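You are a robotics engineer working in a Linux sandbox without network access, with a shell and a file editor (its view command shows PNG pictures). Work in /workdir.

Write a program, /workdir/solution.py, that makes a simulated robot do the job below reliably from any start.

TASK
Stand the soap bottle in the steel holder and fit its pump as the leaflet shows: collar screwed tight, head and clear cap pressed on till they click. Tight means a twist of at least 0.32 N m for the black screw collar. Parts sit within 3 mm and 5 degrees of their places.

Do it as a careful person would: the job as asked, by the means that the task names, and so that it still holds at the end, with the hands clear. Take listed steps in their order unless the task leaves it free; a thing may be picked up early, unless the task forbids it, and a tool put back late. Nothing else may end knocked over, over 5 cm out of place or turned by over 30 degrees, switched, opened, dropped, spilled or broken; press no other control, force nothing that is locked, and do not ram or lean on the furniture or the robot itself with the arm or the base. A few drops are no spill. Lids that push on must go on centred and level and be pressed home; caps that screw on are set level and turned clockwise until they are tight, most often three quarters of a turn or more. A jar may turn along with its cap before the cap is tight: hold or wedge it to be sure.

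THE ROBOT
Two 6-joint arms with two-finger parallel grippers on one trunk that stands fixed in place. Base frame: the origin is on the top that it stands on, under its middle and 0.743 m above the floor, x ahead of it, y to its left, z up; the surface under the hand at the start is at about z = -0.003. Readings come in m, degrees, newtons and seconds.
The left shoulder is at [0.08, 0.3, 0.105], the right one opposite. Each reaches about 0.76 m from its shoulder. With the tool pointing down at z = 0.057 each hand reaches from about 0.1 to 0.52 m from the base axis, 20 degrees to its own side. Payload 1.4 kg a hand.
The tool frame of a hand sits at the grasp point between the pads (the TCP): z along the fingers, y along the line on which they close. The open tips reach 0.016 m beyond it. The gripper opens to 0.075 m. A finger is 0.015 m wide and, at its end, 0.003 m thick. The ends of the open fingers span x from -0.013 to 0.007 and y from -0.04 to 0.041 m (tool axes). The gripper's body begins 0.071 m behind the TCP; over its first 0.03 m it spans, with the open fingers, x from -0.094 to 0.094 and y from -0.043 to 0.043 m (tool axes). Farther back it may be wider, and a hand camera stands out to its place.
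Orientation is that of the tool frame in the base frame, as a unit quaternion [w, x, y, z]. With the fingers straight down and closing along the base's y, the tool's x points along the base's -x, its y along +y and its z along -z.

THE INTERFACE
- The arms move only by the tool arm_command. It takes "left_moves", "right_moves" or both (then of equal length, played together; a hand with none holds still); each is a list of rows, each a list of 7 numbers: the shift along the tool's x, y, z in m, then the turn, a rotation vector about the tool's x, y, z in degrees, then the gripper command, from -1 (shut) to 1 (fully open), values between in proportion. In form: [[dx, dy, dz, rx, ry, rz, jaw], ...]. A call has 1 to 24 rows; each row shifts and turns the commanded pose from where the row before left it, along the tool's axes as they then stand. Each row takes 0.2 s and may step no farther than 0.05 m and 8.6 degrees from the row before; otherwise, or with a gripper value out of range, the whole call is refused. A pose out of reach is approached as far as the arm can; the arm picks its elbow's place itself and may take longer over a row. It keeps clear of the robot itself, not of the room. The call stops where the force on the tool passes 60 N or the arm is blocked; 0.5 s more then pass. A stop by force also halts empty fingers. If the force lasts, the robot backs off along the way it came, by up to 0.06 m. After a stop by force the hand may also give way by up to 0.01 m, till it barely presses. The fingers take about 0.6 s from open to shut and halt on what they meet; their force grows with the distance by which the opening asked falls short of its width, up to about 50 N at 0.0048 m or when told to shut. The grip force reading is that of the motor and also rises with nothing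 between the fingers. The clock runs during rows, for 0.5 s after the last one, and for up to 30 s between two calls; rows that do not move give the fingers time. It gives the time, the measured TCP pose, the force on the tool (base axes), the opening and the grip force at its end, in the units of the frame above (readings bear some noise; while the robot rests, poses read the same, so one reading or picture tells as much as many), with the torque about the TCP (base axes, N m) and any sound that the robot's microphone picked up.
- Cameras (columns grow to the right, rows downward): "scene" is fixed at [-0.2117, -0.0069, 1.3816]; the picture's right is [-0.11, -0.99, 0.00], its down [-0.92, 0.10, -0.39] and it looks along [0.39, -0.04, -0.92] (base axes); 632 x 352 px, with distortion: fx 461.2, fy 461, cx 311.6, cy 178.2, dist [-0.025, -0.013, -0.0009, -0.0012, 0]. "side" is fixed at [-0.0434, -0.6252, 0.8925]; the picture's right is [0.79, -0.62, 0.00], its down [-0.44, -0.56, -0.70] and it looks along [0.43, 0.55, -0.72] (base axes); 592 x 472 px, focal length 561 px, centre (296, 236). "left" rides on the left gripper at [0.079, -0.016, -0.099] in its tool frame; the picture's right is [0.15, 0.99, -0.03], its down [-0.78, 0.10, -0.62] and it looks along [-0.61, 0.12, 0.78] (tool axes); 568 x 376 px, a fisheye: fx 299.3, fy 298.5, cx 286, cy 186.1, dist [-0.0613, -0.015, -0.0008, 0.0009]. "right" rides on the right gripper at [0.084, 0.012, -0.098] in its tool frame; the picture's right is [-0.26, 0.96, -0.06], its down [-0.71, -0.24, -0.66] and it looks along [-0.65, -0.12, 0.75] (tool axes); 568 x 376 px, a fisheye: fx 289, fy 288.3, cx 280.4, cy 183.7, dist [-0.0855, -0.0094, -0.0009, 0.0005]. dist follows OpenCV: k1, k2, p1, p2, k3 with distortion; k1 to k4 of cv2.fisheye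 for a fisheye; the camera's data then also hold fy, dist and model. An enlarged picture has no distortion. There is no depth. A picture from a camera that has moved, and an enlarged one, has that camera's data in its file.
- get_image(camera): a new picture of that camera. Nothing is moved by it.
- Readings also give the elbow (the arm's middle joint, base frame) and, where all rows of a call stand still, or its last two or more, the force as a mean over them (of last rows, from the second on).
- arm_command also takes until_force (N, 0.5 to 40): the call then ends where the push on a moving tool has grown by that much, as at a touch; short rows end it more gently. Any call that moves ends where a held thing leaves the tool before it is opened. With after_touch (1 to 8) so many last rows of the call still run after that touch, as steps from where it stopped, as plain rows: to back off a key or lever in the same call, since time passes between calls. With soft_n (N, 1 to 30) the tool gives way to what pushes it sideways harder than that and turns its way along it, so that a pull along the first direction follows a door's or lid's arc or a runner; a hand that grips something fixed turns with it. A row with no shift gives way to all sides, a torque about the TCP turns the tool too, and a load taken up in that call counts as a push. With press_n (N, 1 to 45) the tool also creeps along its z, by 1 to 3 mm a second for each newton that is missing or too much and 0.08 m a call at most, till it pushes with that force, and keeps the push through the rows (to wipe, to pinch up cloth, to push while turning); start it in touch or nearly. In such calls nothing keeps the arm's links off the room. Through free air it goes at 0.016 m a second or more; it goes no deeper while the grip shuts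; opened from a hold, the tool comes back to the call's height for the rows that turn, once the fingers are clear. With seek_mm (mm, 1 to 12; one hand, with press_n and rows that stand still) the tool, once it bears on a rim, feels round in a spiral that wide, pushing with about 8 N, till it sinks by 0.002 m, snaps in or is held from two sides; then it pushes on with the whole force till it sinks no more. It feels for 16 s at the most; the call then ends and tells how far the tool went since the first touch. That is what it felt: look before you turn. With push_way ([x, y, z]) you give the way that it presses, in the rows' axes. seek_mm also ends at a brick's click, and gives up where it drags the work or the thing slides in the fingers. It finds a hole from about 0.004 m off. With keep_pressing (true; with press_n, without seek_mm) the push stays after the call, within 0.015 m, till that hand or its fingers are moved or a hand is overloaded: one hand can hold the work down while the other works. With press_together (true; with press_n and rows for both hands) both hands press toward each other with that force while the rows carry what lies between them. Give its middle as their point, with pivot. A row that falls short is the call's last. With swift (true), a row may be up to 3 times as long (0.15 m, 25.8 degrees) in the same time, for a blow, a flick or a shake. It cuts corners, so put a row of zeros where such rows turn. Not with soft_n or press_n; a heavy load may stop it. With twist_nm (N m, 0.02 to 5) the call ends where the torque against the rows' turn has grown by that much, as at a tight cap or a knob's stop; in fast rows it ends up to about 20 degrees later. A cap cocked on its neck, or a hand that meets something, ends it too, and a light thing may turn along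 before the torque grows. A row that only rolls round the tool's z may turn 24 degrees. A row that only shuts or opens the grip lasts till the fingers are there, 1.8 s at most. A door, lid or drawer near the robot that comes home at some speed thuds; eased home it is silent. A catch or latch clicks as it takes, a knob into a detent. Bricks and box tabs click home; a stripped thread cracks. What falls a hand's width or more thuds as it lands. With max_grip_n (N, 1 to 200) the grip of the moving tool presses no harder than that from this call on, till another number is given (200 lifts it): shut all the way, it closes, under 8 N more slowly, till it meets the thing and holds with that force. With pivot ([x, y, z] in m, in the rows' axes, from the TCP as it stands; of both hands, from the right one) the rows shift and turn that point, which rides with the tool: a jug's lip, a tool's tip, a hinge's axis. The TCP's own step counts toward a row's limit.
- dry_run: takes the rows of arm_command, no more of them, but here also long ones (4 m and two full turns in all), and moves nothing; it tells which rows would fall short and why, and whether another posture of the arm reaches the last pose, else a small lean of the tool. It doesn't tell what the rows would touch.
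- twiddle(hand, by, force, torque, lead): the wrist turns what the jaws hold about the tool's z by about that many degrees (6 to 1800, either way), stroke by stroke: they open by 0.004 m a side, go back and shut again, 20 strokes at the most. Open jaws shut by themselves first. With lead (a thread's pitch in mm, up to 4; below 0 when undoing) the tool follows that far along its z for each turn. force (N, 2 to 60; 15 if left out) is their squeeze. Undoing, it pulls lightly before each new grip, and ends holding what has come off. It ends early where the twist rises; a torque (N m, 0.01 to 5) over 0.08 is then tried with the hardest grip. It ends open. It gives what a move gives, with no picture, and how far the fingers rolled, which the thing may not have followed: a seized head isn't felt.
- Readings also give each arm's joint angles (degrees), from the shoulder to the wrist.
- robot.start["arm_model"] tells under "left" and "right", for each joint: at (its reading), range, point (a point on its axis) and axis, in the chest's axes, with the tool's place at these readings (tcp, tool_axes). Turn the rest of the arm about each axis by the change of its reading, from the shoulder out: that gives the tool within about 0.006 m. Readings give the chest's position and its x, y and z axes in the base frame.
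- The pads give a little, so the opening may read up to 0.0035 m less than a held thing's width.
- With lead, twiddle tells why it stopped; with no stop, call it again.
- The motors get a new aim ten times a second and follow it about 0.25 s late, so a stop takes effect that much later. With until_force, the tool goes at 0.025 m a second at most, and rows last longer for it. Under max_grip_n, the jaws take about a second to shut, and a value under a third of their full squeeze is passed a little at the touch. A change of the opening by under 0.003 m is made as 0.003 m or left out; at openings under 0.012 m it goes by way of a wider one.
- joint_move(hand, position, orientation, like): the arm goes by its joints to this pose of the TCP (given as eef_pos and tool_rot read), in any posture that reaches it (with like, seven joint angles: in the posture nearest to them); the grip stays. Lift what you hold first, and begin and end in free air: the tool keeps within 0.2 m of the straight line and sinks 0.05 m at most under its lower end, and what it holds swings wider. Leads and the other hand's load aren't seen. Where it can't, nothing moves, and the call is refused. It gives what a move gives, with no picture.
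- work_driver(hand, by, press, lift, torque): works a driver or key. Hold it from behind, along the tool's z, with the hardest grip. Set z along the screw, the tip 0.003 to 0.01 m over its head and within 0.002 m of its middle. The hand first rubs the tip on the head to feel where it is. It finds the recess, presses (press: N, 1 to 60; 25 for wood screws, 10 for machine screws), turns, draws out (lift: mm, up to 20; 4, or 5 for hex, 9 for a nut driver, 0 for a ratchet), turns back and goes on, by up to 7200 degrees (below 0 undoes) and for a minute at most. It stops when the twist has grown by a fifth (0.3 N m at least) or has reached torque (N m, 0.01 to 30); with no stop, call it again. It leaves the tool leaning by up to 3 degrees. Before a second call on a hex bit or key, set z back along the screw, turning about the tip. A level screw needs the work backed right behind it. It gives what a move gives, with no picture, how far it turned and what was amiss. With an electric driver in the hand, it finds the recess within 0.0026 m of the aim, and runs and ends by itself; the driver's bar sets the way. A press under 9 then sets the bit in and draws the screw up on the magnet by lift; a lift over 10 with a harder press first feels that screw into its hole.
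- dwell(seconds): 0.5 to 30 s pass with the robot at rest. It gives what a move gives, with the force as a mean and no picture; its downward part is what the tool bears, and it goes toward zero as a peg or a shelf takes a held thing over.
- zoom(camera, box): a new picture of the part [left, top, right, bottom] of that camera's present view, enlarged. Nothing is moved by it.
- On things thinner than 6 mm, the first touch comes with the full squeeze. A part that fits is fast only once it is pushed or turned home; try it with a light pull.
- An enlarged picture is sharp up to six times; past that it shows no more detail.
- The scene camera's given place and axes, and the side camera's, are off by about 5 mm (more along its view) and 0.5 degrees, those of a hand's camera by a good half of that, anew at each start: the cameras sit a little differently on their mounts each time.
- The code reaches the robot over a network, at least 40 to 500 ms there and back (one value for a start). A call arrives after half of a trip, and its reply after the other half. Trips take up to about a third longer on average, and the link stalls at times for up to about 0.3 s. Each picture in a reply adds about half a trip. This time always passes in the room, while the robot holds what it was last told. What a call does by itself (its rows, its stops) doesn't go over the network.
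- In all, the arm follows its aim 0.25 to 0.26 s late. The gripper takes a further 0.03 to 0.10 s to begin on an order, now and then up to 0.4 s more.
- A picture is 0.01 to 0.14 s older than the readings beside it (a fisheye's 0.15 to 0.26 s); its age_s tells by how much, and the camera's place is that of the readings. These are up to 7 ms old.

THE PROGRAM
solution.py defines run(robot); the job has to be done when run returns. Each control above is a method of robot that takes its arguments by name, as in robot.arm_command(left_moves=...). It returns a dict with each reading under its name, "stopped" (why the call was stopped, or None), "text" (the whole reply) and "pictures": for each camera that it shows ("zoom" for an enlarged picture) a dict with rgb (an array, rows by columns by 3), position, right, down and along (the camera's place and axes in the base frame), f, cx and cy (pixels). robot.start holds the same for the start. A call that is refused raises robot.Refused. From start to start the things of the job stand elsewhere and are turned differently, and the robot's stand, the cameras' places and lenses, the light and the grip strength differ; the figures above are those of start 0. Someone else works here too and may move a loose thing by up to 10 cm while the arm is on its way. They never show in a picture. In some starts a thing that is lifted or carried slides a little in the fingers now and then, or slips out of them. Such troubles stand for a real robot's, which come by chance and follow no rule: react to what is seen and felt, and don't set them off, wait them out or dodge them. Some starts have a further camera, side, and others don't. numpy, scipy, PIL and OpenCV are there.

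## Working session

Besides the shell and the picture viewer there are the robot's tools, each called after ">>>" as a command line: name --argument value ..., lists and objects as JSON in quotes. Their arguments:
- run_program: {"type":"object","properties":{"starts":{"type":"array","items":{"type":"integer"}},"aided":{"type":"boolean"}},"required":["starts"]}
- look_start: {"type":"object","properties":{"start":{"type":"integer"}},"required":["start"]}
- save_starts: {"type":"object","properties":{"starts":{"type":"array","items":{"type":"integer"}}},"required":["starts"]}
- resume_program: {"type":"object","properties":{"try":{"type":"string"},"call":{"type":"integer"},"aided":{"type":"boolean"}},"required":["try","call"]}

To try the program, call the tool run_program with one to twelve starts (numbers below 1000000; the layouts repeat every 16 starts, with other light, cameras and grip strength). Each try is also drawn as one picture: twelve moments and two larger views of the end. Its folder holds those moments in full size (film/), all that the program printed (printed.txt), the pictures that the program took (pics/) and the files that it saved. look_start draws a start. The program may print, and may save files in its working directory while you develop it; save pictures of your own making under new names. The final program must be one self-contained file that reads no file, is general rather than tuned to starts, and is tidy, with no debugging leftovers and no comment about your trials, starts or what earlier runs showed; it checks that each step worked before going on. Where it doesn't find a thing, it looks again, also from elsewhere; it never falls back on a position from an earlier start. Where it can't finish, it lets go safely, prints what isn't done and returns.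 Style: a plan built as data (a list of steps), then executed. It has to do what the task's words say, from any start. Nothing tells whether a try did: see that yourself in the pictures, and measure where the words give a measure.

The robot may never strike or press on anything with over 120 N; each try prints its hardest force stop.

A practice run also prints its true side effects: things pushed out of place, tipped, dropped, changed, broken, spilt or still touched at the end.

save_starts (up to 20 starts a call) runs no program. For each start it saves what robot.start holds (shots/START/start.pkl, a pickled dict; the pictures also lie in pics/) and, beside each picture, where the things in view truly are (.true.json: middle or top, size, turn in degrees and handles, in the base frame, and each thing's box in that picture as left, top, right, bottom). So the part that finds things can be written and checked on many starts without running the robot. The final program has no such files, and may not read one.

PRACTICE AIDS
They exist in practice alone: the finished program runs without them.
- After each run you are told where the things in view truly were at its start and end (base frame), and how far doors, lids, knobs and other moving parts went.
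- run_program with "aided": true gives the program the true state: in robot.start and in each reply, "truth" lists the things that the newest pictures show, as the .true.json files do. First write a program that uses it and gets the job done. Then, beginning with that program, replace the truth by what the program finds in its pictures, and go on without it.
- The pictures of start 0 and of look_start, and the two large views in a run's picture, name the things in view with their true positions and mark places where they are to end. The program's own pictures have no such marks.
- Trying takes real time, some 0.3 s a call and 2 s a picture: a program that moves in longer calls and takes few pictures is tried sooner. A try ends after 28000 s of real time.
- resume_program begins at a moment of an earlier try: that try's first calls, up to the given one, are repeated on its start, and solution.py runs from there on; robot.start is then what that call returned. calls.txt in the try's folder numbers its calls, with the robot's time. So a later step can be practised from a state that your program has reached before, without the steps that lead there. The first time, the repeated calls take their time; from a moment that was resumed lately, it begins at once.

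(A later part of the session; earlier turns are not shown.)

```bash
cd /workdir && cat src/50_fit.py src/55_arm.py src/60_things.py
```

```text
# ---------------------------------------------------------------- laying shapes over pictures

# score: the share of edge points that are borne out; scores: the same by view and body;
# support: the number of such points beyond what chance would give
Match = namedtuple("Match", "values score scores support")


def visible_edges(body, eye, bodies, screens=()):
    """The edge points of a body, and their tangents, that neither bodies nor screens hide."""
    points, tangents = body.shape.outline(apply(inv(body.frame), eye))
    covers = [(other, -0.15 * MM) for other in bodies] + list(screens)
    for other, margin in covers:
        back = inv(other.frame)
        shown = ~other.shape.hides(apply(back @ body.frame, points), apply(back, eye), margin)
        points, tangents = points[shown], tangents[shown]
    return points, tangents


def edge_pixels(lens, frame, points, tangents):
    """Pixels and picture normals of edge points; the frame leads into the camera's."""
    pixels = lens_pixels(lens, apply(frame, points))
    along = unit(lens_pixels(lens, apply(frame, points + 1e-5 * tangents)) - pixels)
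    return pixels, along[:, ::-1] * [1, -1]


def fit(views, arrange, spread, reaches=(8, 5, 3, 2), start=None):
    """Finds the values for which bodies' edges lie best on those of the pictures.

    arrange(values) gives the views' camera poses and the bodies. The values are expected to
    lie within `spread` of zero. Each round looks for edges within its reach, in pixels.
    """
    spread = np.asarray(spread, float)
    values = np.zeros(len(spread)) if start is None else np.array(start, float)
    for number, reach in enumerate((*reaches, None)):
        cameras, bodies = arrange(values)
        if number % 3 == 0:
            edges = {(v, b): visible_edges(body, place(cameras[v]), bodies, view.screens(cameras[v]))
                     for v, view in enumerate(views) for b, body in enumerate(bodies)}
        varied = [arrange(values + 1e-3 * step) for step in np.diag(spread)] if reach else []
        rows, tally = [], np.zeros((len(views), len(bodies), 2))
        for (v, b), (points, tangents) in edges.items():
            view, frame = views[v], inv(cameras[v]) @ bodies[b].frame
            pixels, normals = edge_pixels(view.lens, frame, points, tangents)
            shown = view.holds(pixels)
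            if shown.sum() < 4:
                continue
            points, pixels, normals = points[shown], pixels[shown], normals[shown]
            offsets, clear = view.nearest_edges(pixels, normals, reach or 3)
            seen = apply(frame, points)
            blur = math.hypot(1.1, 0.2 * MM * view.lens["f"] / np.median(norm(seen, axis=1)))
            tally[v, b] = np.sum(clear * np.exp(-(offsets / blur) ** 2)), len(points)
            if reach:
                moved = lens_pixels(view.lens, seen[:, None] + 1e-6 * np.eye(3)) - pixels[:, None]
                slopes = np.einsum("nij,nj->ni", moved, normals) / 1e-6
                changes = np.array([(inv(c[v]) @ o[b].frame - frame)[:3].ravel() for c, o in varied])
                levers = slopes[:, :, None] * np.c_[points, np.ones(len(points))][:, None]
                rows.append(np.c_[levers.reshape(-1, 12) @ changes.T / 1e-3, offsets,
                                  clear / (4 * blur ** 2 + reach ** 2)])
        if rows:
            table = np.vstack(rows)
            slopes, offsets, trust = table[:, :-2], table[:, -2], table[:, -1]
            step = np.zeros(len(spread))
            for _ in range(5):
                weights = trust / (1 + ((slopes @ step - offsets) / (0.35 * reach)) ** 2)
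                step = np.linalg.solve(slopes.T * weights @ slopes + np.eye(len(spread)),
                                       slopes.T @ (weights * offsets) - values / spread)
            values = values + step * spread
    met, count = tally[..., 0], tally[..., 1]
    return Match(values, met.sum() / (count.sum() + 10), met / (count + 10), np.sum(met - 0.3 * count))


def edge_scores(view, bodies, span, shrink):
    """How well bodies' edges meet a picture's, for each shift within a span of shrunk pixels."""
    maps, window = view.edge_maps(shrink), (2 * span + 1, 2 * span + 1)
    found = [edge_pixels(view.lens, inv(view.pose) @ body.frame,
                         *visible_edges(body, place(view.pose), bodies, view.screens(view.pose)))
             for body in bodies]
    pixels, normals = (np.vstack(part) for part in zip(*found))
    directions = np.round(np.arctan2(normals[:, 1], normals[:, 0]) / math.pi * len(maps)) % len(maps)
    cells = np.c_[directions, (pixels + 0.5) / shrink][view.holds(pixels)].astype(int)
    cells = set(map(tuple, cells.tolist()))
    return sum((cv2.getRectSubPix(maps[direction], window, cell) for direction, *cell in cells),
               np.zeros(window, np.float32)) / (len(cells) + 10)


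def outline_scores(view, body, colour, span, shrink):
    """The same for its outline: along what share of it the inside is nearer to the colour."""
    hull = cv2.convexHull(np.float32(view.pixels(apply(body.frame, body.shape.points)) / shrink))[:, 0]
    low = hull.min(axis=0)
    size = np.minimum(hull.max(axis=0) - low, 200).astype(int) + 2
    stencil = cv2.fillConvexPoly(np.zeros(size[::-1], np.float32), np.int32((hull - low) * 16), 1, 8, 4)
    window = cv2.warpAffine(view.patches(colour, shrink), np.c_[np.eye(2), span + 0.5 - low],
                            size + 2 * span)
    return cv2.matchTemplate(window, stencil, cv2.TM_CCORR) / cv2.arcLength(hull, True)


def summit(scores, shrink):
    """The best of such scores and its shift in pixels, small shifts being favoured a little."""
    away = np.linspace(-1, 1, len(scores)) ** 2
    _, best, _, where = cv2.minMaxLoc(scores * (1 - 0.04 * (away + away[:, None])))
    return best, (np.array(where) - len(scores) // 2) * shrink


def slide(view, bodies, point, reach):
    """The shift across the line of sight, within a reach, that best lays bodies near a point on a picture."""
    scale = view.magnification(point)
    shrink = max(2, round(reach * scale / 30))
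    _, moved = summit(edge_scores(view, bodies, int(reach * scale / shrink) + 1, shrink), shrink)
    return view.pose[:3, :2] @ moved / scale
# ---------------------------------------------------------------- arms

class Chain:
    """Kinematics of one arm. Joints: base, shoulder, elbow, wrist pitch, wrist swing, roll."""

    SHOULDER, UPPER, FORE, FORE_RISE, WRIST = 0.02, 0.264, 0.245, 0.06, 0.074
    TOOL = shift(0.1663, 0, -0.044) @ turn_y(90 * DEG)
    LOW = np.array([-145, -55, -68, -87, -87, -117]) * DEG
    HIGH = np.array([145, 118, 85, 87, 87, 117]) * DEG
    RAISED = np.array([0, -25, -15, 70, 0, 0]) * DEG

    def __init__(self, start, name):
        points = np.array(start["arm_model"][name]["point"]) + start["chest position"]
        self.base = np.r_[points[0, :2], points[1, 2]]

    def frames(self, q):
        """The poses of shoulder, elbow, wrist, hand and tool."""
        shoulder = at(self.base, turn_z(q[0])) @ at([self.SHOULDER, 0, 0], turn_y(q[1]))
        elbow = shoulder @ at([0, 0, self.UPPER], turn_y(q[2]))
        wrist = elbow @ at([self.FORE, 0, self.FORE_RISE], turn_y(q[3]))
        hand = wrist @ at([self.WRIST, 0, 0], turn_z(q[4]))
        return shoulder, elbow, wrist, hand, hand @ turn_x(q[5]) @ self.TOOL

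    def tool(self, q):
        return self.frames(q)[-1]

    def joints(self, tool):
        """The joint angles for a tool pose, limits aside, or None if it is too far."""
        hand = tool @ inv(self.TOOL)
        reach = place(hand) - self.base
        base = heading(reach)
        local = turn_z(-base) @ hand
        swing = math.asin(np.clip(local[1, 0], -1, 1))
        pitch = wrap(math.atan2(-local[2, 0], local[0, 0]) - 1) + 1
        rolled = turn_z(-swing) @ turn_y(-pitch) @ local
        x = math.hypot(*reach[:2]) - self.SHOULDER - self.WRIST * math.cos(pitch)
        z = reach[2] + self.WRIST * math.sin(pitch)
        fore = math.hypot(self.FORE, self.FORE_RISE)
        cosine = (x * x + z * z - self.UPPER ** 2 - fore ** 2) / (2 * self.UPPER * fore)
        if abs(cosine) > 1:
            return None
        bend = math.acos(cosine)
        shoulder = math.atan2(x, z) - math.atan2(fore * math.sin(bend), self.UPPER + fore * cosine)
        elbow = bend - math.atan2(self.FORE, self.FORE_RISE)
        return np.array([base, shoulder, elbow, pitch - shoulder - elbow, swing,
                         math.atan2(rolled[2, 1], rolled[1, 1])])


class Arm:
    """One arm, moved by true tool poses: the joints' offsets and friction are allowed for."""

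    SLACK = np.array([0.3, 0.6, 0.45, 0.47, 0.5, 0.5]) * DEG  # how far a joint trails its aim
    STIFFNESS = np.array([80, 80, 80, 10, 10, 10])  # N m for each radian that it trails
    WIDEST = 0.075
    ROWS = 24

    def __init__(self, robot, name):
        self.robot, self.name = robot, name
        self.chain = Chain(robot.start, name)
        self.parked = Chain.RAISED + [math.copysign(45 * DEG, self.chain.base[1]), 0, 0, 0, 0, 0]
        self.offset = np.zeros(6)  # true joint angles less their readings
        self.drift = np.eye(4)  # what the offsets leave over, about the present posture
        self.width = self.WIDEST
        self.load = None  # the thing in the fingers
        self.hold = None  # its pose in the tool's frame
        self.source = None  # and the pose that it was taken from
        self.note(robot.start)
        self.aim = self.q.copy()
        self.lens = robot.start["pictures"][name]
        self.mount = inv(self.chain.tool(self.q)) @ camera_pose(self.lens)
        self.links, self.hand, self.finger = link_shapes(), hand_shape(self.mount), finger_shape()

    def note(self, reply):
        """Takes over the readings of a reply."""
        read = shift(*reply[self.name + "_eef_pos"])
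        read[:3, :3] = Rotation.from_quat(np.roll(reply[self.name + "_tool_rot"], -1)).as_matrix()
        self.q = self.chain.joints(read)
        self.opening = reply[self.name + "_opening"]
        self.force = np.array(reply[self.name + "_wrist_force"])
        self.torque = np.array(reply[self.name + "_ft_torque"])
        self.clicked = "snap" in (reply.get("heard") or "")

    @property
    def tool(self):
        return self.tool_at(self.q)

    def tool_at(self, q):
        return self.drift @ self.chain.tool(q + self.offset)

    def bodies(self, q, opening):
        """Upper arm, forearm, wrist, hand and the two fingers."""
        frames = [self.drift @ frame for frame in self.chain.frames(q + self.offset)]
        return [*map(Body, self.links, frames), Body(self.hand, frames[-1]),
                *both_fingers(self.finger, frames[-1], opening)]

    def bearing(self, point):
        return heading(point - self.chain.base)

    def joints(self, tool, margin=1.0 * DEG):
        """The joint readings at a true tool pose, or None if it is out of reach."""
        q = self.chain.joints(inv(self.drift) @ tool)
        if q is None:
            return None
        q -= self.offset
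        return q if np.all((q > Chain.LOW + margin) & (q < Chain.HIGH - margin)) else None

    def needed(self, tool):
        q = self.joints(tool, 0.0)
        if q is None:
            raise Setback(f"the {self.name} hand can't reach that far")
        return q

    def play(self, aims, free=True, **options):
        """Sends joint aims as rows. `free`: they end with nothing pushing on the hand."""
        jaw = float(np.clip(2 * self.width / self.WIDEST - 1, -1, 1))
        aims = np.clip(aims, Chain.LOW, Chain.HIGH)
        aims = np.vstack([self.spaced(start, end, 1.38) for start, end in zip([self.aim, *aims], aims)])
        for first in range(0, len(aims), self.ROWS):
            batch = aims[first:first + self.ROWS]
            poses = [self.chain.tool(q) for q in (self.aim, *batch)]
            steps = [to_steps(inv(a) @ b) for a, b in zip(poses, poses[1:])]
            rows = [[*step[:3].round(6).tolist(), *(step[3:] / DEG).round(4).tolist(), jaw]
                    for step in steps]
            reply = self.robot.arm_command(**{self.name + "_moves": rows}, **options)
            self.note(reply)
            if reply["stopped"] or "out of reach" in reply["text"]:
                self.aim = self.q.copy()
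                raise Setback(f"the {self.name} arm stopped: {reply['stopped'] or 'out of reach'}")
            self.aim = batch[-1]
        if free:
            self.aim = self.q + np.clip(self.aim - self.q, -1.2 * self.SLACK, 1.2 * self.SLACK)

    def follow(self, path, free=True):
        """Moves through joint readings, each joint aimed ahead by its slack."""
        aims, lead, last = [], self.aim - self.q, self.q
        for q in path:
            lead = np.clip(lead + 3 * (q - last), -0.85 * self.SLACK, 0.85 * self.SLACK)
            aims.append(q + lead)
            last = q
        self.play(aims, free)

    def spaced(self, start, end, pace=1.0):
        """Joint readings from start (left out) to end, a row apart at the given share of full pace."""
        poses = [self.chain.tool(q) for q in np.linspace(start, end, 7)]
        steps = np.array([to_steps(inv(a) @ b) for a, b in zip(poses, poses[1:])])
        rows = max(norm(steps[:, :3], axis=1).max() / 0.034, norm(steps[:, 3:], axis=1).max() / 0.1)
        return np.linspace(start, end, int(6 * rows / pace) + 2)[1:]

    def line(self, tool, step=6 * MM, free=True):
        """Moves straight to a true tool pose, by a step a row."""
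        self.follow([self.needed(pose) for pose in straight(self.tool, tool, step, 4 * DEG)], free)

    def above(self, tool, height):
        """The pose that high over a tool pose, leant outward only as far as it must be."""
        goal = shift(z=height) @ tool
        sideways = np.cross(unit((place(goal) - self.chain.base) * [1, 1, 0]), UP)
        leant = (about(place(goal), turn(sideways * lean * DEG)) @ goal for lean in range(0, 40, 2))
        return next((pose for pose in leant if self.joints(pose) is not None), goal)

    def rise(self, height):
        self.line(self.above(self.tool, height))

    def settle(self, tool, point=(0, 0, 0), within=0.6 * MM, tries=10):
        """Nudges the joints till a point of the tool is where the pose `tool` puts it."""
        goal = self.needed(tool)
        eager = np.full(6, 0.55)
        for _ in range(tries):
            miss = (apply(tool, point) - apply(self.tool, point)) * [1, 1, 0.5]
            if norm(miss) < within and norm(to_steps(inv(self.tool) @ tool)[3:]) < 0.8 * DEG:
                break
            before, error = self.q, goal - self.q
            wanted = np.abs(error) > np.array([0.04, 0.06, 0.06, 0.08, 0.1, 0.25]) * DEG
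            self.play([self.q + wanted * (error + np.sign(error) * eager * self.SLACK)])
            stuck = wanted & ((self.q - before) * np.sign(error) < 0.3 * np.abs(error))
            passed = wanted & ((goal - self.q) * np.sign(error) < -0.05 * DEG)
            eager = np.clip(eager + 0.2 * stuck - 0.2 * passed, 0.3, 1.6)

    def push(self, point, force):
        """Bears down on a point, more and more, up to about a force or till something clicks."""
        start, local = self.q, apply(inv(self.tool), point)
        levers = [(point - apply(self.tool_at(start + nudge), local))[2] / 1e-5 for nudge in 1e-5 * np.eye(6)]
        for asked in np.linspace(0, 1.3 * force, int(force / 4) + 2)[1:]:
            self.play([start + (asked - less) * np.divide(levers, self.STIFFNESS) for less in (2.5, 0, 0)],
                      free=False)
            if self.clicked or self.force[2] > force + 4:
                break
        return self.clicked

    def relax(self):
        """Takes the force out of the joints where they stand."""
        for _ in range(2):
            self.play(self.spaced(self.aim, self.q, 0.5), free=False)

    def grip(self, width, force=200):
        self.width = min(width, self.WIDEST)
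        if abs(self.width - self.opening) > MM:
            self.play([self.aim], max_grip_n=force)

    def view(self, point, radius):
        """An enlarged picture of a ball about a point."""
        camera = self.tool @ self.mount
        fingers = both_fingers(self.finger, inv(self.mount), self.opening)
        return View(zoom_on(self.robot, self.name, self.lens, camera, point, radius), camera,
                    [(finger, 0.8 * MM) for finger in fingers])
# ---------------------------------------------------------------- the things of the job

# How a part is taken: at which heights on its axis, how wide it is there, from which sides while it
# stands and while it lies, how far the fingers close beyond that width, with what force at most, and
# how far it is lifted.
Grip = namedtuple("Grip", "heights width standing lying squeeze force lift")
# How it goes on its base: the heights of its origin at which it is lined up, at which it comes to rest
# and at which it is home; the turns that it may have, the push before it is let go, the hand's most lean.
Seat = namedtuple("Seat", "base stops rest home period push lean")

ALL_ROUND, SQUARE, ENDS = range(0, 360, 10), range(0, 360, 90), (0, 180)
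GRIPS = {
    "bottle": Grip((60, 72), 44.2, SQUARE, ENDS, 30, 35, 45),
    "pump": Grip((15,), 17.3, ALL_ROUND, ENDS, 17, 35, 112),
    "collar": Grip((12.5,), 37.4, ALL_ROUND, ENDS, 30, 200, 55),
    "head": Grip((12.5,), 20.1, (*range(-20, 21, 10), *range(160, 201, 10)), SQUARE, 20, 200, 40),
    "cap": Grip((34,), 37.5, ALL_ROUND, ENDS, 2.8, 200, 55),
}
SEATS = {
    "bottle": Seat("holder", (52, 36), 10.5, 10.5, 90, 4, 80),
    "pump": Seat("bottle", (218, 143), 106, 106, 10, 4, 80),
    "collar": Seat("pump", (55, 6), -5, -13, 10, 3, 45),
    "head": Seat("pump", (60, 43.5), 38.5, 28, 90, 18, 36),
    "cap": Seat("collar", (78, 65, 30), 20, 18.2, 10, 4, 80),
}


def rests(tilts, step, spins=(0,), period=360):
    """Orientations: spun about the own axis, then tilted, then turned about the vertical by steps."""
    return [turn_z(yaw * DEG) @ turn_y(tilt * DEG) @ turn_z(spin * DEG)
            for tilt in tilts for yaw in np.arange(0, period, step) for spin in spins]


class Thing:
    """A thing on the table: its shape, its colour, the ways it can rest, and where it is."""

    def __init__(self, name, shape, colour, rough_rests, fine_rests, rare_rests=()):
        """The colour is told from the table's, in logarithms. Rare rests show only from nearby."""
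        self.name, self.shape, self.colour = name, shape, colour
        self.rough_rests, self.fine_rests, self.rare_rests = rough_rests, fine_rests, list(rare_rests)
        self.grip, self.seat = GRIPS.get(name), SEATS.get(name)
        self.pose, self.size = None, np.eye(4)
        self.clicked = False

    def body(self, pose=None):
        return Body(self.shape, (self.pose if pose is None else pose) @ self.size)

    def on_axis(self, height, pose=None):
        return apply(self.body(pose).frame, [0, 0, height * MM])

    def middle(self, pose=None):
        return self.on_axis(self.shape.middle[2] / MM, pose)

    def heights(self, pose=None):
        """Those of its lowest and highest point."""
        heights = apply(self.body(pose).frame, np.vstack(self.shape.corners))[:, 2]
        return heights.min(), heights.max()

    @property
    def top(self):
        return self.on_axis(np.vstack(self.shape.corners)[:, 2].max() / MM)

    @property
    def tilt(self):
        return angle_between(axis(self.pose), UP)


def all_things():
    """In the order in which they are looked for."""
    blue, white, black = (-0.7, -0.48, -0.18), (0.17, 0.24, 0.37), (-1.15, -1.03, -0.84)
    steel, brown, glass = (-0.11, -0.02, 0.14), (-0.6, -0.92, -1.3), (-0.3, -0.14, 0.03)
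    toward_robot = [turn_z(yaw * DEG) for yaw in range(-160, -20, 4)]
    upright, overturned = rests([0], 360), rests([180], 360)
    return {thing.name: thing for thing in (
        Thing("leaflet", leaflet_shape(), white, toward_robot, toward_robot),
        Thing("holder", holder_shape(), steel, rests([0], 30, period=90), rests([0], 7.5, period=90)),
        Thing("rack", rack_shape(), blue, rests([0], 6), rests([0], 4)),
        Thing("board", board_shape(), blue, rests([0], 6, period=180), rests([0], 4, period=180)),
        Thing("bottle", bottle_shape(), brown, rests([0], 15, period=90) + rests([90], 15),
              rests([0], 10, period=90) + rests([13], 45, range(0, 90, 15)) + rests([90], 7.5)),
        Thing("pump", pump_shape(), white, rests([83], 10), rests([83], 5), upright),
        Thing("collar", collar_shape(), black, upright + rests([90], 72),
              upright + rests([13], 45) + rests([90], 15), overturned),
        Thing("head", head_shape(), white, rests([0], 90) + rests([90], 72, [90]),
              rests([0], 15) + rests([90], 20, (60, 120, 180, 240, 300)) + rests([72], 20),
              rests([180], 15)),
        Thing("cap", cap_shape(), glass, upright + rests([90], 15, period=180),
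              upright + rests([90], 7.5, period=180), rests([80], 15)))}


def sweep(view, thing, poses, radius, detail, by_colour=0.4):
    """Slides a thing from each pose over a picture, staying level: a (score, pose) for each."""
    scale = view.magnification(np.mean([thing.middle(pose) for pose in poses], axis=0))
    shrink = max(1, round(np.ptp(thing.shape.points, axis=0).max() * scale / detail))
    span, found = int(radius * scale / shrink) + 1, []
    for pose in poses:
        body = thing.body(pose)
        scores = edge_scores(view, [body], span, shrink)
        if by_colour:
            scores += by_colour * outline_scores(view, body, thing.colour, span, shrink)
        score, moved = summit(scores, shrink)
        middle = apply(body.frame, thing.shape.points.mean(axis=0))
        found.append((score, shift(*view.on_level(view.pixels(middle) + moved, middle[2]) - middle) @ pose))
    return found


def best_first(found):
    return sorted(found, key=lambda entry: -entry[0])


def search(view, thing, spots, radius):
    """Looks for a thing within a radius of spots on the ground: (score, pose), best first."""
    def laid(spots, rests):
        rests = [shift(z=-thing.heights(rest)[0]) @ at(-thing.middle(rest) * [1, 1, 0], rest) for rest in rests]
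        return [shift(*spot) @ rest for spot in spots for rest in rests]
    places, found = [], []
    for _, pose in best_first(sweep(view, thing, laid(spots, thing.rough_rests), radius, 28)):
        spot = np.r_[thing.middle(pose)[:2], spots[0][2]]
        if len(places) < 6 and all(norm(spot - other) > 0.025 for other in places):
            places.append(spot)
    for spot in places:
        tried = []
        for rough, pose in best_first(sweep(view, thing, laid([spot], thing.fine_rests), 0.02, 50))[:3]:
            fine, pose = refine(view, thing, pose, 1 + min(thing.shape.radius // 0.04, 3))
            tried.append(((rough + fine) / 2, pose, rough, fine))
        found.append(best_first(tried)[0])
    return best_first(found)


def refine(view, thing, pose, shrink):
    """Lays a thing's shape closely over a picture: its score and pose."""
    middle, flat = thing.middle(pose), thing.shape.radius > 0.075

    def moved(values):
        return about(middle, from_steps(values)) @ pose

    def arrange(values):
        size = np.diag([*1 + values[6] + values[7:], 1 + values[6], 1])
        return [view.pose], [thing.body(moved(values) @ size)]
    tilt, stretch = (0.3 * DEG, 0.015) if flat else (4 * DEG, 1e-4)
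    match = fit([view], arrange, [4 * MM, 4 * MM, 3 * MM, tilt, tilt, 6 * DEG, 0.02, stretch, stretch],
                (2 + 2 * shrink, 2 + 2 * shrink, 2 + shrink, 2 + shrink, 3, 2, 2))
    return match.score, moved(match.values)
```

```bash
cd /workdir && cat src/70_bench.py src/75_survey.py src/80_calib.py
```

```text
# ---------------------------------------------------------------- the table and ways across it

ROOMY = 0.03  # more room than this is as good as any


def least_gap(bodies, obstacles, floor=-np.inf):
    """The least room that bodies have beyond their berths."""
    points = np.vstack([apply(body.frame, body.shape.skin) for body in bodies])
    berths = np.concatenate([np.full(len(body.shape.skin), body.shape.berth) for body in bodies])
    least = min(ROOMY, np.min(points[:, 2] - floor - berths))
    for shape, frame in obstacles:
        local = apply(inv(frame), points)
        near = norm(local - shape.middle, axis=1) < shape.radius + least + berths
        if near.any():
            least = min(least, np.min(shape.gaps(local[near]) - berths[near]))
    return least


def within_limits(q):
    return np.clip(q, Chain.LOW + 3 * DEG, Chain.HIGH - 3 * DEG)


def detour(clear, start, goal):
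    """Grows ways at random from two postures, mostly upward, till they meet: the stops to the goal."""
    dice = np.random.default_rng(0)
    outs, backs = [[start]], [[goal]]
    for ways, others in ((outs, backs), (backs, outs)) * 100:
        way = ways[dice.integers(len(ways))]
        q = within_limits(way[-1] + dice.uniform(0, 0.5) * (Chain.RAISED - way[-1] + dice.normal(0, 0.6, 6)))
        if clear([way[-1], q]):
            ways.append([*way, q])
            others.sort(key=lambda other: -norm(other[-1] - q))
            if clear([q, others[-1][-1]]):
                return outs[-1][1:] + backs[-1][::-1]
    return None


class Bench:
    """The robot and all that is known about the table before it."""

    def __init__(self, robot):
        self.robot = robot
        self.arms = [Arm(robot, name) for name in ("left", "right")]
        self.cameras = {name: camera_pose(picture) for name, picture in robot.start["pictures"].items()
                        if name in ("scene", "side")}
        self.stand = Body(stand_shape([arm.chain.base for arm in self.arms]), np.eye(4))
        self.things = all_things()
        self.stack = [self.things["holder"]]  # what is put together so far, from the bottom up
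        self.table, self.scale = 0.0, 1.0

    def other(self, arm):
        return self.arms[arm is self.arms[0]]

    def nearest_first(self, point):
        return sorted(self.arms, key=lambda arm: norm(arm.chain.base - point))

    def resting(self, but=()):
        """The things whose places are known and that no hand holds."""
        left_out = [*but, *(arm.load for arm in self.arms)]
        return [thing for thing in self.things.values()
                if thing.pose is not None and thing not in left_out]

    def ground(self, point):
        """The point of the table or of a board that lies under a point."""
        boards = [thing for thing in self.resting() if thing.name in ("rack", "board")]
        low = np.array([*point[:2], self.table + 2 * MM])
        raised = any(board.shape.gaps(apply(inv(board.body().frame), [low]))[0] < 0 for board in boards)
        return np.array([*point[:2], self.table + raised * 7.6 * MM * self.scale])

    def obstacles(self, arm, but=()):
        other = self.other(arm)
        held = [other.load.body(other.tool @ other.hold)] if other.load else []
        return [*(thing.body() for thing in self.resting(but)), self.stand,
                *other.bodies(other.q, other.opening), *held]

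    def room(self, arm, q, obstacles, opening=None, laden=False):
        """The least room that an arm has in a posture, with its load if laden."""
        upper, *bodies = arm.bodies(q, arm.opening if opening is None else opening)
        tool = bodies[2].frame
        if laden and arm.load:
            bodies.append(arm.load.body(tool @ arm.hold))
        camera = apply(tool @ arm.mount, [[0, 0, -0.02]])
        own = min(link.shape.gaps(apply(inv(link.frame), camera))[0] for link in (upper, bodies[0]))
        ahead = (place(tool @ inv(Chain.TOOL)) - arm.chain.base) @ axis(turn_z(q[0]), 0)
        return min(least_gap(bodies, obstacles, self.table), least_gap(bodies[2:], [upper]),
                   own - 0.03, ahead - 0.02)

    def route(self, arm, goal, winding=False):
        """Postures to pass on the way to a goal: the lowest way that keeps clear."""
        obstacles = self.obstacles(arm)
        ends = [(q, self.room(arm, q, obstacles, laden=True)) for q in (arm.q, goal)]

        def passable(q, wanted):
            if arm.load is self.things["bottle"] and axis(arm.tool_at(q) @ arm.hold)[2] < 0.94:
                return False
            wanted = min(wanted, *(room - 2 * MM + 0.04 * norm(q - end) for end, room in ends))
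            return self.room(arm, q, obstacles, laden=True) > wanted

        def clear(stops, wanted=0.008):
            return all(passable(q, wanted) for start, end in zip(stops, stops[1:])
                       for q in arm.spaced(start, end, 0.5)[::-1])
        lifts = [(0, 0), (6, 0), (12, 0), (20, 0), (8, 12), (30, 0), (15, 20), (25, 30), (45, 15)]
        for wanted, (up, back) in itertools.product((0.02, 0.008), lifts):
            lift = np.array([0, -back, -up, up + back, 0, 0]) * DEG
            stops = [*(within_limits(q + lift) for q, _ in ends if up), goal]
            if clear([arm.q, *stops], wanted):
                return stops
        return detour(clear, arm.q, goal) if winding else None

    def travel(self, arm, goal):
        """Takes an arm to a posture through free air."""
        stops = self.route(arm, goal, winding=True)
        if stops is None:
            raise Setback(f"there is no clear way for the {arm.name} arm")
        for stop in stops:
            arm.follow(arm.spaced(arm.q, stop, 0.5 if arm.load else 1.0))

    def park(self, *arms):
        """Raises arms and turns them to their own sides, one that has a free way there first."""
        away = [arm for arm in arms if np.abs(arm.parked - arm.q).max() > 2 * DEG]
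        for winding in (True, False) * (len(away) > 1):
            away.sort(key=lambda arm: self.route(arm, arm.parked, winding) is None)
        for arm in away:
            self.travel(arm, arm.parked)
        for arm in arms:
            arm.drift = np.eye(4)

    def look_from(self, arm, point, distance, cost, avoid=()):
        """Aims a hand's camera at a point, along the free line of sight whose cost is least."""
        lens, options = place(arm.mount), []
        arm.grip(arm.WIDEST)
        sight = unit([0.02, 0, 0.016] - lens)
        for swing, lean, roll in itertools.product(range(-120, 121, 15), range(0, 76, 15), range(-90, 91, 45)):
            tool = hand_pose((0, 0, 0), arm.bearing(point) + swing * DEG, lean * DEG, roll * DEG)
            q = arm.joints(at(point - apply(tool, lens + distance * sight), tool), 3 * DEG)
            if q is not None:
                options.append((cost(apply(tool, sight)) + 0.12 * norm(q[4:]) + 0.05 * norm(q - arm.q), q))
        obstacles = self.obstacles(arm) + list(avoid)
        for _, q in sorted(options, key=lambda option: option[0]):
            eye = place(arm.tool_at(q) @ arm.mount)
            near = point + 0.045 * unit(eye - point)
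            if (self.room(arm, q, obstacles) > 0.018
                    and not any(shape.hides(apply(inv(frame), [near]), apply(inv(frame), eye), 6 * MM)[0]
                                for shape, frame in obstacles) and self.route(arm, q)):
                self.travel(arm, q)
                return True
        return False

    def view(self, arm, point, radius, subjects):
        """A hand's view of some things; all else that is known may hide them."""
        view = arm.view(point, radius)
        other = self.other(arm)
        view.fixtures = [(thing.body(), 1.5 * MM) for thing in self.resting(subjects)
                         if thing.name not in ("board", "leaflet")]
        view.fixtures += [(body, 1.5 * MM) for body in other.bodies(other.q, other.opening)[3:]]
        if arm.load and arm.load not in subjects:
            view.riders.append((arm.load.body(inv(arm.mount) @ arm.hold), 2 * MM))
        return view


def slanted(facing, descent):
    """A cost for lines of sight: how far they are off the one with that heading and descent."""
    return functools.partial(angle_between, axis(turn_z(facing) @ turn_y(descent), 0))
# ---------------------------------------------------------------- finding the things

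FIELD = np.array([[-0.05, -0.56], [0.70, 0.48]])  # the corners of the part of the table that is searched


def plan_view(robot, name, camera, scale=1500):
    """The table as a fixed camera sees it, pieced together and redrawn as a plan."""
    whole = robot.get_image(camera=name)["pictures"][name]
    xs, ys = (np.arange(far, near, -1 / scale) for near, far in FIELD.T)
    points = apply(inv(camera), np.dstack([*np.meshgrid(xs, ys, indexing="ij"), np.outer(xs, 0 * ys)]))
    pixels = lens_pixels(whole, points)
    rough = sample(whole["rgb"], pixels).astype(np.float32)
    size = np.array(whole["rgb"].shape[1::-1])
    tile = size * whole["f"] / (scale * norm(place(camera) - [*FIELD.mean(axis=0), 0]))
    low, high = (np.clip(bound(pixels, axis=(0, 1)), 0, size) for bound in (np.min, np.max))
    counts = np.ceil((high - low) / tile / 0.97).astype(int)
    plan = rough.copy()
    for corner in itertools.product(*map(np.linspace, low, np.maximum(high - tile, low), counts)):
        box = np.r_[corner, np.minimum(corner + tile, size)]
        if np.all((pixels[::8, ::8] > box[:2]) & (pixels[::8, ::8] < box[2:]), axis=2).sum() > 30:
            part = robot.zoom(camera=name, box=box.tolist())["pictures"]["zoom"]
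            within = lens_pixels(part, points)
            inside = np.all((within > 0) & (within < np.array(part["rgb"].shape[1::-1]) - 1), axis=2)
            values = sample(part["rgb"], within)[inside]
            plan[inside] = values * np.median(rough[inside] / (values + 0.5), axis=0)
    return level_view(plan, place(camera), scale, np.all((pixels > 0) & (pixels < size - 1), axis=2))


def level_view(plan, eye, scale, shown):
    """A plan of the table as the view of a camera that looks straight down."""
    plan[~shown] = np.median(plan[shown], axis=0)
    cy, cx = (FIELD[1] - eye[:2]) * scale
    view = View({"rgb": np.uint8(np.minimum(plan, 255)), "f": scale * eye[2], "cx": cx, "cy": cy},
                at(eye, turn_z(-90 * DEG) @ turn_x(math.pi)))
    view.open = cv2.erode(np.float32(shown), None, iterations=6)
    return view


def outlooks(bench):
    """Views of the table from one place after another, for as long as more are wanted."""
    def cleared(view):
        view.blank([bench.stand, *(body for arm in bench.arms for body in arm.bodies(arm.q, arm.opening)
                                   if not view.riders or norm(place(view.pose) - place(arm.tool)) > 0.2)], 5)
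        for thing in bench.resting():
            view.leave_out(thing.body())
        return view
    for name, camera in bench.cameras.items():
        bench.park(*bench.arms)
        yield cleared(plan_view(bench.robot, name, camera))
    for spot in block((0.38, 0.14), (-0.3, -0.01, 0.28), [bench.table]):
        arm = bench.nearest_first(spot)[0]
        bench.park(bench.other(arm))
        if bench.look_from(arm, spot, 0.36, slanted(arm.bearing(spot), 70 * DEG)):
            yield cleared(arm.view(spot, 0.2))


def pump_in_post(bench, view, pose):
    """The score and pose of the pump in the post of a rack that stands at a pose."""
    post = apply(bench.things["rack"].body(pose).frame, POST * MM)
    return refine(view, bench.things["pump"], shift(*post), 3)


def likeness(tone, other):
    """How alike two colours are (0 to 1); their hues count for more than their lightness."""
    apart = np.subtract(tone, other)
    return 1 / (1 + (apart.mean() / 0.35) ** 2 + (apart.std() / 0.06) ** 2)


def backing(bench, view, thing, pose):
    """How much, besides its edges, speaks for a thing being at a pose (0 to 1)."""
    if thing.name == "rack":
        return pump_in_post(bench, view, pose)[0]
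    frame, points = thing.body(pose).frame, thing.shape.points
    tone = view.tone(apply(frame, 0.6 * points + 0.4 * points.mean(axis=0)))
    signs = [likeness(tone - view.ground_tone, thing.colour)]
    if thing.name == "leaflet":  # the paper has to end at this corner
        beside = block(range(-70, -10, 5), (2, 5), (0,)), block(range(20, 100, 5), (-20, -8), (0,))
        signs += [np.std(view.tone(apply(frame, patch * MM)) - tone) / 0.06 for patch in beside]
    return min(signs)


def sightings(bench, view, thing):
    """The places at which a view may show a thing: (score, pose), best first."""
    if thing.name == "pump" and bench.things["rack"].pose is not None:
        score, pose = pump_in_post(bench, view, bench.things["rack"].pose)
        if score > 0.42:
            return [(1.0, pose, 1, score)]
    step = 0.12 * view.pose[2, 3]
    spots = block(*(np.arange(near + step / 2, far, step) for near, far in FIELD.T), [bench.table])
    others, found = [other.body() for other in bench.resting([thing])], []
    for score, pose, *_ in search(view, thing, spots[view.holds(view.pixels(spots))], 0.55 * step):
        if all(shape.gaps(apply(inv(frame), [thing.middle(pose)]))[0] > 0 for shape, frame in others):
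            found.append((0.7 * score + 0.3 * backing(bench, view, thing, pose), pose, score, backing(bench, view, thing, pose)))
    return best_first(entry for entry in found
                      if min(norm(place(entry[1]) - arm.chain.base) for arm in bench.arms) < 0.575)


def survey(bench):
    for view in outlooks(bench):
        bench.last = view
        for thing in bench.things.values():
            if thing.pose is None:
                thing.score, thing.pose = sightings(bench, view, thing)[0][:2]
                view.leave_out(thing.body())
        return
# ---------------------------------------------------------------- measuring the arms by their cameras

LANDMARKS = ("holder", "rack", "board")


def doubts(distance, angle):
    """Spreads for the six steps of a pose, from mm and degrees."""
    return [distance * MM] * 3 + [angle * DEG] * 3


def resect(view, bodies, point, distance, angle):
    """Corrects a view's camera, about a point, till it sees bodies where they are: a Match."""
    start = np.r_[-slide(view, bodies, point, 3 * distance * MM), 0, 0, 0]
    reaches = [4 + 5 * angle] * 3 + [4 + 2 * angle] * 2 + [5, 4, 3, 2]
    return fit([view], lambda values: ([about(point, from_steps(values)) @ view.pose], bodies),
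               doubts(distance, angle), reaches, start)


def find_mount(arm, views):
    """Finds where a hand's camera sits, from (view, opening) pairs that show its fingers."""
    found = []
    for view, opening in views:
        view.pose, view.riders = arm.mount, []
        match = resect(view, both_fingers(finger_edges(opening > 0.05), np.eye(4), opening), np.zeros(3), 3.5, 0.3)
        found.append(match)
    arm.found = found
    arm.mount = from_steps(np.median([match.values for match in found], axis=0)) @ arm.mount


def calibrate(bench):
    """Looks at holder and boards from several sides and works out the joints' offsets, the
    table's height and the parts' size."""
    marks = [bench.things[name] for name in LANDMARKS]
    shots = []
    for arm in bench.arms:
        near, far = sorted(marks[1:], key=lambda mark: norm(place(mark.pose) - arm.chain.base))
        fingers = []
        for mark, swing, descent, distance in (
                (near, -50, 50, 0.25), (near, 50, 50, 0.3), (marks[0], 60, 45, 0.24), (far, 0, 30, 0.34),
                (marks[0], 0, 25, 0.36), (marks[0], 0, 50, 0.22), (marks[0], -60, 45, 0.27)):
            point = apply(mark.pose, [0, 0, 0.03])
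            sight = slanted(arm.bearing(point) + swing * DEG, descent * DEG)
            if bench.look_from(arm, point, distance, sight):
                shots.append((arm, arm.q, bench.view(arm, point, 0.13, marks), point))
                if len(fingers) < 3:
                    fingers.append((arm.view(apply(arm.tool, [0, 0, -0.015]), 0.065), arm.opening))
        find_mount(arm, fingers)
        bench.park(arm)
    bench.shots = shots
    adjust(bench, marks, shots)


def adjust(bench, marks, shots):
    """Fits joint offsets, table height, size and landmarks to all shots at once."""
    flat = [at([*place(mark.pose)[:2], 0], turn_z(heading(axis(mark.pose, 0)))) for mark in marks]
    spreads = [[1.5 * DEG] * 12, [0.01, 0.025, 0.025, 0.025], [0.012, 0.012, 2 * DEG] * len(marks),
               doubts(8, 0.5), doubts(1.2, 0.25) * len(shots)]
    cuts = np.cumsum([len(spread) for spread in spreads])[:-1]

    def arrange(values):
        offsets, (table, grown, *sides), moves, scene, errors = np.split(values, cuts)
        bench.table, bench.scale = table, 1 + grown
        for arm, offset in zip(bench.arms, offsets.reshape(2, 6)):
            arm.offset = offset
        for mark, pose, (x, y, yaw) in zip(marks, flat, moves.reshape(-1, 3)):
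            mark.pose = shift(x, y, table) @ pose @ turn_z(yaw)
            mark.size = np.diag([*np.add(sides, 1), 1, 1]) if mark.name == "board" else scaled(1 + grown)
        cameras = [about(point, from_steps(error)) @ arm.tool_at(q) @ arm.mount
                   for (arm, q, _, point), error in zip(shots, errors.reshape(-1, 6))]
        return [*cameras, bench.last.pose @ from_steps(scene)], [mark.body() for mark in marks]
    start = [np.zeros(cuts[-1])]
    bodies = [mark.body(pose) for mark, pose in zip(marks, flat)]
    bench.first = []
    for arm, q, view, point in shots:
        view.pose = arm.tool_at(q) @ arm.mount
        bench.first.append(resect(view, bodies, point, 15, 3))
        start.append(bench.first[-1].values)
    bench.last.fixtures = [(thing.body(), 1.5 * MM) for thing in bench.resting(marks)]
    match = fit([view for _, _, view, _ in shots] + [bench.last], arrange, np.concatenate(spreads),
                (12, 8, 6, 4, 3, 2), np.concatenate(start))
    cameras, _ = arrange(match.values)
    bench.match, bench.cams = match, cameras
    correction = cameras[-1] @ inv(bench.last.pose)
    bench.cameras["scene"] = correction @ bench.cameras["scene"]
    for thing in bench.resting(marks):
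        pose = correction @ thing.pose
        ray = thing.middle(pose) - place(cameras[-1])
        if thing.name == "pump":
            sink = pose[2, 3] - bench.table - POST[2] * MM * bench.scale
        else:
            sink = thing.heights(pose)[0] - bench.ground(thing.middle(pose))[2]
        thing.pose = shift(*-ray * sink / ray[2]) @ pose
        thing.size = scaled(bench.scale if thing.name != "leaflet" else 1)
```

```bash
cd /workdir && cat src/82_inspect.py src/85_grasp.py
```

```text
# ---------------------------------------------------------------- close looks

def lay(views, cameras, part, pose, spread, others=()):
    """Fits a part, and other things that stay about put, to several views at once.

    Gives the Match and the poses of the cameras, of the part and of the others.
    """
    middle = part.middle(pose)
    starts = ([(middle, camera, doubts(1.0 if len(views) > 1 or others else 0.05, 0.2)) for camera in cameras]
              + [(middle, pose, spread)]
              + [(other.middle(), other.pose, [*doubts(0.4, 0.01)[:5], 2 * DEG]) for other in others])

    def poses(values):
        return [about(point, from_steps(steps)) @ start
                for (point, start, _), steps in zip(starts, values.reshape(-1, 6))]

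    def arrange(values):
        found = poses(values)
        return found[:len(views)], list(map(Thing.body, (part, *others), found[len(views):]))
    match = fit(views, arrange, np.ravel([start[2] for start in starts]), (14, 12, 10, 8, 6, 5, 4, 3, 2))
    return match, poses(match.values)


def correct(view, things, point):
    """Sets a view's camera right by known things, if they show well enough: the correction."""
    match = resect(view, list(map(Thing.body, things)), point, 3, 0.4)
    correction = about(point, from_steps(match.values * (match.score > 0.35)))
    view.pose = correction @ view.pose
    return correction


def crossing(views, points):
    """The point nearest to each view's line of sight through its point."""
    across = [np.eye(3) - 0.999 * np.outer(ray, ray)
              for ray in unit(np.array(points) - [place(view.pose) for view in views])]
    return np.linalg.solve(sum(across), sum(map(np.dot, across, points)))


def lid_sign(view, cap, pose):
    """How clearly a view shows the inner rim of the cap's closed end where a pose puts it."""
    frame = cap.body(pose).frame
    eye, signs = apply(inv(frame), place(view.pose)), [0.0]
    for height in np.arange(46, 48.1, 0.5):
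        rim = ring(16.35, height, 96) * MM
        rim = rim[rim[:, :2] @ unit(eye[:2]) * np.sign(rim[0, 2] - eye[2]) > 3 * MM]
        pixels, normals = edge_pixels(view.lens, inv(view.pose) @ frame, rim, np.cross(UP, rim))
        outside, inside = sample(view.smooth, [pixels + 2 * normals, pixels - 2 * normals])
        signs.append(norm(np.median(outside - inside, axis=0)))
    return max(signs)


def recognise(views, part, point):
    """How a part rests near a point: the Match, its pose, and whether that is beyond doubt."""
    poses = [at(point - part.middle(rest), rest) for rest in part.fine_rests + part.rare_rests]
    guesses = []
    for results in zip(*(sweep(view, part, poses, 0.022, 60, by_colour=0) for view in views)):
        scores, slid = zip(*results)
        middles = list(map(part.middle, slid))
        guesses.append((sum(scores), shift(*crossing(views, middles) - middles[0]) @ slid[0]))
    found = []
    for _, pose in best_first(guesses):
        if len(found) < 8 and sum(axis(pose) @ axis(other) > 0.9 for _, other in found) < 3:
            match, poses = lay(views, [view.pose for view in views], part, pose, doubts(3, 8))
            found.append((match, poses[-1]))
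    match, pose = max(found, key=lambda entry: entry[0].support)
    if not part.shape.opaque:
        ways = pose, about(part.middle(pose), turn(math.pi * axis(pose, 0))) @ pose
        (more, pose), (less, _) = best_first((sum(lid_sign(view, part, way) for view in views), way) for way in ways)
        return match, pose, more > 1.8 * less + 0.015
    rivals = [rival.support for rival, other in found if axis(pose) @ axis(other) < 0.9]
    return match, pose, match.support > 12 + max(rivals, default=0)


def close_view(bench, part, point, earlier):
    """A hand's view of a point from another side than earlier views, set right by the landmarks."""
    def cost(sight):
        apart = [angle_between(sight, point - place(view.pose)) for view in earlier]
        return abs(angle_between(sight, -UP) - 45 * DEG) - min([55 * DEG, *apart])
    marks = [bench.things[name] for name in LANDMARKS]
    for arm in bench.nearest_first(point):
        bench.park(bench.other(arm))
        if bench.look_from(arm, point, 0.19 + part.shape.radius, cost):
            correction = correct(bench.view(arm, point, 0.12, marks), marks, point)
            view = bench.view(arm, point, part.shape.radius + 0.022, [part])
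            view.pose = correction @ view.pose
            return view
    return None


def inspect(bench, part):
    """Looks at a part from nearby till it is clear how it rests; False if it isn't there."""
    views, point = [], part.middle()
    while len(views) < 4:
        views.append(close_view(bench, part, point, views))
        if views[-1] is None:
            return False
        if len(views) > 1:
            match, pose, sure = recognise(views[-3:], part, point)
            if match.scores[-1].max() > 0.33 and match.score > 0.4:
                part.pose, point = pose, part.middle(pose)
                if sure:
                    return True
            elif match.scores.max() < 0.4 or len(views) > 2:
                return False
    return False


def measure(bench, arms, part, tilt, stack=()):
    """Measures a part that is in or under the first of the hands, with the stack if it is over it."""
    arm, subjects = arms[0], [part, *stack]
    if arm.load is part:
        part.pose = arm.tool @ arm.hold
    point = (part.middle() + stack[-1].top) / 2 if stack else part.middle()
    radius = norm(part.middle() - point) + min(part.shape.radius, 0.05) + 0.016
    views = [bench.view(viewer, point, radius, subjects) for viewer in arms]
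    starts = [([view.pose for view in views], part.pose)]
    if stack:
        for view in views:
            correct(view, stack, point)
        starts.append(([view.pose for view in views],
                       views[0].pose @ inv(arm.mount) @ arm.hold if arm.load is part else part.pose))
    cameras, pose = starts[-1]
    middle = part.middle(pose)
    slid = crossing(views, [middle + slide(view, [part.body(pose)], middle, 0.012) for view in views])
    starts.append((cameras, shift(*slid - middle) @ pose))
    match, poses = max((lay(views, cameras, part, pose, [*doubts(3, tilt)[:5], 4 * DEG], stack)
                        for cameras, pose in starts), key=lambda result: result[0].support)
    seen = match.scores.max(axis=0)
    if seen[0] < 0.3 or stack and seen[1:].max() < 0.35:
        raise Setback(f"the {part.name if seen[0] < 0.3 else stack[-1].name} isn't seen where it should be")
    for viewer, camera in zip(arms, poses if stack else ()):
        viewer.drift = camera @ inv(viewer.tool @ viewer.mount) @ viewer.drift
    for thing, pose in zip(subjects, poses[len(arms):]):
        thing.pose = pose
    if arm.load is part:
        arm.hold = inv(arm.tool) @ part.pose
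# ---------------------------------------------------------------- taking parts and putting them down

PADS = np.array([1, 0, 8]) * MM  # the middle of the pads' ends, in the tool's frame
CLEARANCE = 16 * MM  # how much wider than a part the fingers open
LEANS = np.arange(-30, 52, 3) * DEG
NO_WAY = np.inf, None
SETTLES = 23 * DEG  # a part that is let go no farther than this from a rest falls into it


def pads_at(point, facing, lean):
    return hand_pose(point, facing, lean) @ shift(*-PADS)


def width_of(part):
    return part.grip.width * MM * part.size[0, 0]


def choices(bench, arm, options, lift, opening, but=(), margin=4 * DEG):
    """The (cost, tool) options that the arm can come down to, easiest first, with its strain added."""
    obstacles, queue = bench.obstacles(arm, but), []
    for number, (cost, tool) in enumerate(options):
        postures = (arm.joints(shift(z=up) @ tool, margin) for up in (lift, lift / 2, 0.01, 0))
        postures = list(itertools.takewhile(lambda q: q is not None, postures))
        if len(postures) == 4:
            cost += abs(angle_between(axis(tool), -UP) - 12 * DEG) + 0.3 * norm(postures[-1][4:])
            heapq.heappush(queue, (cost, number, tool, postures))
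    while queue:
        cost, number, tool, postures = heapq.heappop(queue)
        if not postures:
            yield cost, tool
        elif bench.room(arm, postures.pop(), obstacles, opening) > 0:
            room = min(bench.room(arm, q, obstacles, opening) for q in postures)
            if room > MM:
                heapq.heappush(queue, (cost + 150 * max(0.009 - room, 0), number, tool, []))


def grasps(part):
    """Tool poses at which a part can be taken as it rests; the fingers close across its axis."""
    along = axis(part.pose)
    if abs(along[2]) > 0.7:
        frame = part.pose if along[2] > 0 else part.pose @ turn_x(math.pi)
        sides, leans = part.grip.standing, LEANS[::2]
    else:
        frame, sides, leans = turn_z(heading(along)), part.grip.lying, LEANS
    floor = part.heights()[0] + 2.5 * MM
    for height, side, lean in itertools.product(part.grip.heights, sides, leans):
        tool = at(part.on_axis(height), frame) @ pads_at((0, 0, 0), side * DEG, lean)
        tips = apply(tool, block((-5, 7), (0,), (16,)) * MM)[:, 2].min()
        yield 0.01 * height, shift(z=max(floor - tips, 0)) @ tool


def seat_pose(bench, part, height, spin):
    """The pose of a part on the axis of its base, turned by a spin against the bottle."""
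    bottle = bench.stack[:2][-1]
    return at(bench.things[part.seat.base].on_axis(height), turn_z(heading(axis(bottle.pose, 0)) + spin))


def ways_to_seat(bench, arm, part, hold, margin=4 * DEG):
    """Tool poses at which a part, held so, rests in its seat."""
    seat = part.seat
    tools = (seat_pose(bench, part, seat.rest, spin * DEG) @ inv(hold) for spin in range(0, 360, seat.period))
    options = [(0, tool) for tool in tools if angle_between(axis(tool), -UP) < seat.lean * DEG - margin]
    lift = (seat.stops[0] - seat.rest) * MM * bench.scale
    return choices(bench, arm, options, lift, width_of(part) + CLEARANCE, [part], margin)


def free_spots(bench, arm, part):
    """The roomiest level places within easy reach."""
    things = [thing.body() for thing in bench.resting([part]) if thing.name != "board"] + [bench.stand]
    found = []
    for swing, reach in itertools.product(range(-40, 41, 10), np.arange(0.18, 0.37, 0.03)):
        spot = bench.ground(arm.chain.base + reach * axis(turn_z(swing * DEG), 0))
        if all(bench.ground(spot + beside)[2] == spot[2] for beside in ring(part.shape.radius + 0.012, 0, 8)):
            room = min(shape.gaps(apply(inv(frame), [spot + 0.01 * UP]))[0] for shape, frame in things)
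            found.append((min(room, 0.12) - 0.15 * norm(spot - part.middle()), spot))
    return [spot for _, spot in best_first(found)[:5]]


def ways_to_rest(bench, arm, part, hold, tilt, spots):
    """Tool poses at which a part, held so, touches the ground and settles with about that tilt.

    One that is left lying is laid across the arm's reach, where the hand can lean the most.
    """
    options = []
    for lean in LEANS:
        off = abs(angle_between(axis(hand_pose(UP, 0, lean) @ hold), UP) - tilt)
        for spot, swing in itertools.product(spots if off < SETTLES else (), range(-105, 106, 15)):
            tool = hand_pose(spot, arm.bearing(spot) + swing * DEG, lean)
            foot = np.r_[part.middle(tool @ hold)[:2], part.heights(tool @ hold)[0]]
            lengthwise = abs(axis(tool @ hold) @ unit(spot - arm.chain.base))
            options.append((5 * off + 4 * math.sin(tilt) * lengthwise, shift(*spot - foot) @ tool))
    return choices(bench, arm, options, 0.04, width_of(part) + CLEARANCE, [part])


def plan_grasp(bench, part):
    """An arm, its tool pose on the part, and None if that grasp serves to seat the part.

    Else the tilt with which to rest it first: a quarter turn nearer to upright, or as it is.
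    """
    opening, quarters = width_of(part) + CLEARANCE, round(part.tilt / (90 * DEG))
    tilts = [None, *(90 * DEG * np.arange(max(quarters - 1, 0), quarters + 1))]
    for tilt, arm in itertools.product(tilts, bench.nearest_first(part.middle())):
        options = [(cost, tool) for cost, tool in grasps(part) if arm.joints(tool) is not None]
        spots = free_spots(bench, arm, part)
        if options:
            bench.park(bench.other(arm))
        if tilt is not None:
            options = [(5 * min(abs(angle_between(axis(hand_pose(UP, 0, lean) @ inv(tool) @ part.pose), UP) - tilt)
                                for lean in LEANS[1:-1:2]), tool) for _, tool in options]
        least, best = np.inf, None
        for cost, tool in choices(bench, arm, options, part.grip.lift * MM, opening, [part]):
            if cost > least or tilt is not None and best is not None:
                break
            hold = inv(tool) @ part.pose
            ways = (ways_to_seat(bench, arm, part, hold) if tilt is None
                    else ways_to_rest(bench, arm, part, hold, tilt, spots))
            cost += 2 * next(ways, NO_WAY)[0]
            if cost < least:
                least, best = cost, tool
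        if best is not None:
            return arm, best, tilt
    raise Setback(f"no hand can take the {part.name} where it is")


def pick(bench, arm, part, tool):
    """Comes down on a part, following it by eye, grips it and lifts it."""
    grip, width = part.grip, width_of(part)
    bench.travel(arm, arm.needed(shift(z=0.04) @ tool))
    arm.grip(width + CLEARANCE)
    for height in (0.02, 0, 0):
        before = part.pose
        measure(bench, [arm], part, 0.05)
        tool = part.pose @ inv(before) @ tool
        if norm(place(tool) + height * UP - place(arm.tool)) > 4 * MM:
            arm.line(shift(z=height) @ tool)
    arm.settle(tool, PADS, MM, 5)
    arm.grip(width - grip.squeeze * MM, grip.force)
    if not width - 5 * MM < arm.opening < width + 6 * MM:
        raise Setback(f"the fingers did not close on the {part.name}")
    arm.load, arm.hold, arm.source = part, inv(arm.tool) @ part.pose, part.pose
    arm.rise(grip.lift * MM)
    measure(bench, [arm], part, 4)


def let_go(arm, lift):
    arm.relax()
    arm.grip(max(arm.opening, width_of(arm.load)) + CLEARANCE)
    arm.load.pose, arm.load = arm.tool @ arm.hold, None
    arm.rise(lift)


def put_down(bench, arm, tool, lift):
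    bench.travel(arm, arm.needed(shift(z=lift) @ tool))
    arm.line(shift(z=-3 * MM) @ tool, 4 * MM, free=False)
    let_go(arm, 0.04)


def fetch(bench, part):
    """Takes a part so that it can be seated, standing it up on the table first if need be: the arm."""
    for _ in range(5):
        locate(bench, part)
        arm, tool, tilt = plan_grasp(bench, part)
        pick(bench, arm, part, tool)
        if tilt is None:
            return arm
        _, tool = next(ways_to_rest(bench, arm, part, arm.hold, tilt, free_spots(bench, arm, part)), NO_WAY)
        if tool is None:
            raise Setback(f"there is no place to stand the {part.name} up")
        put_down(bench, arm, tool, 0.04)
    raise Setback(f"the {part.name} won't stand up")
```

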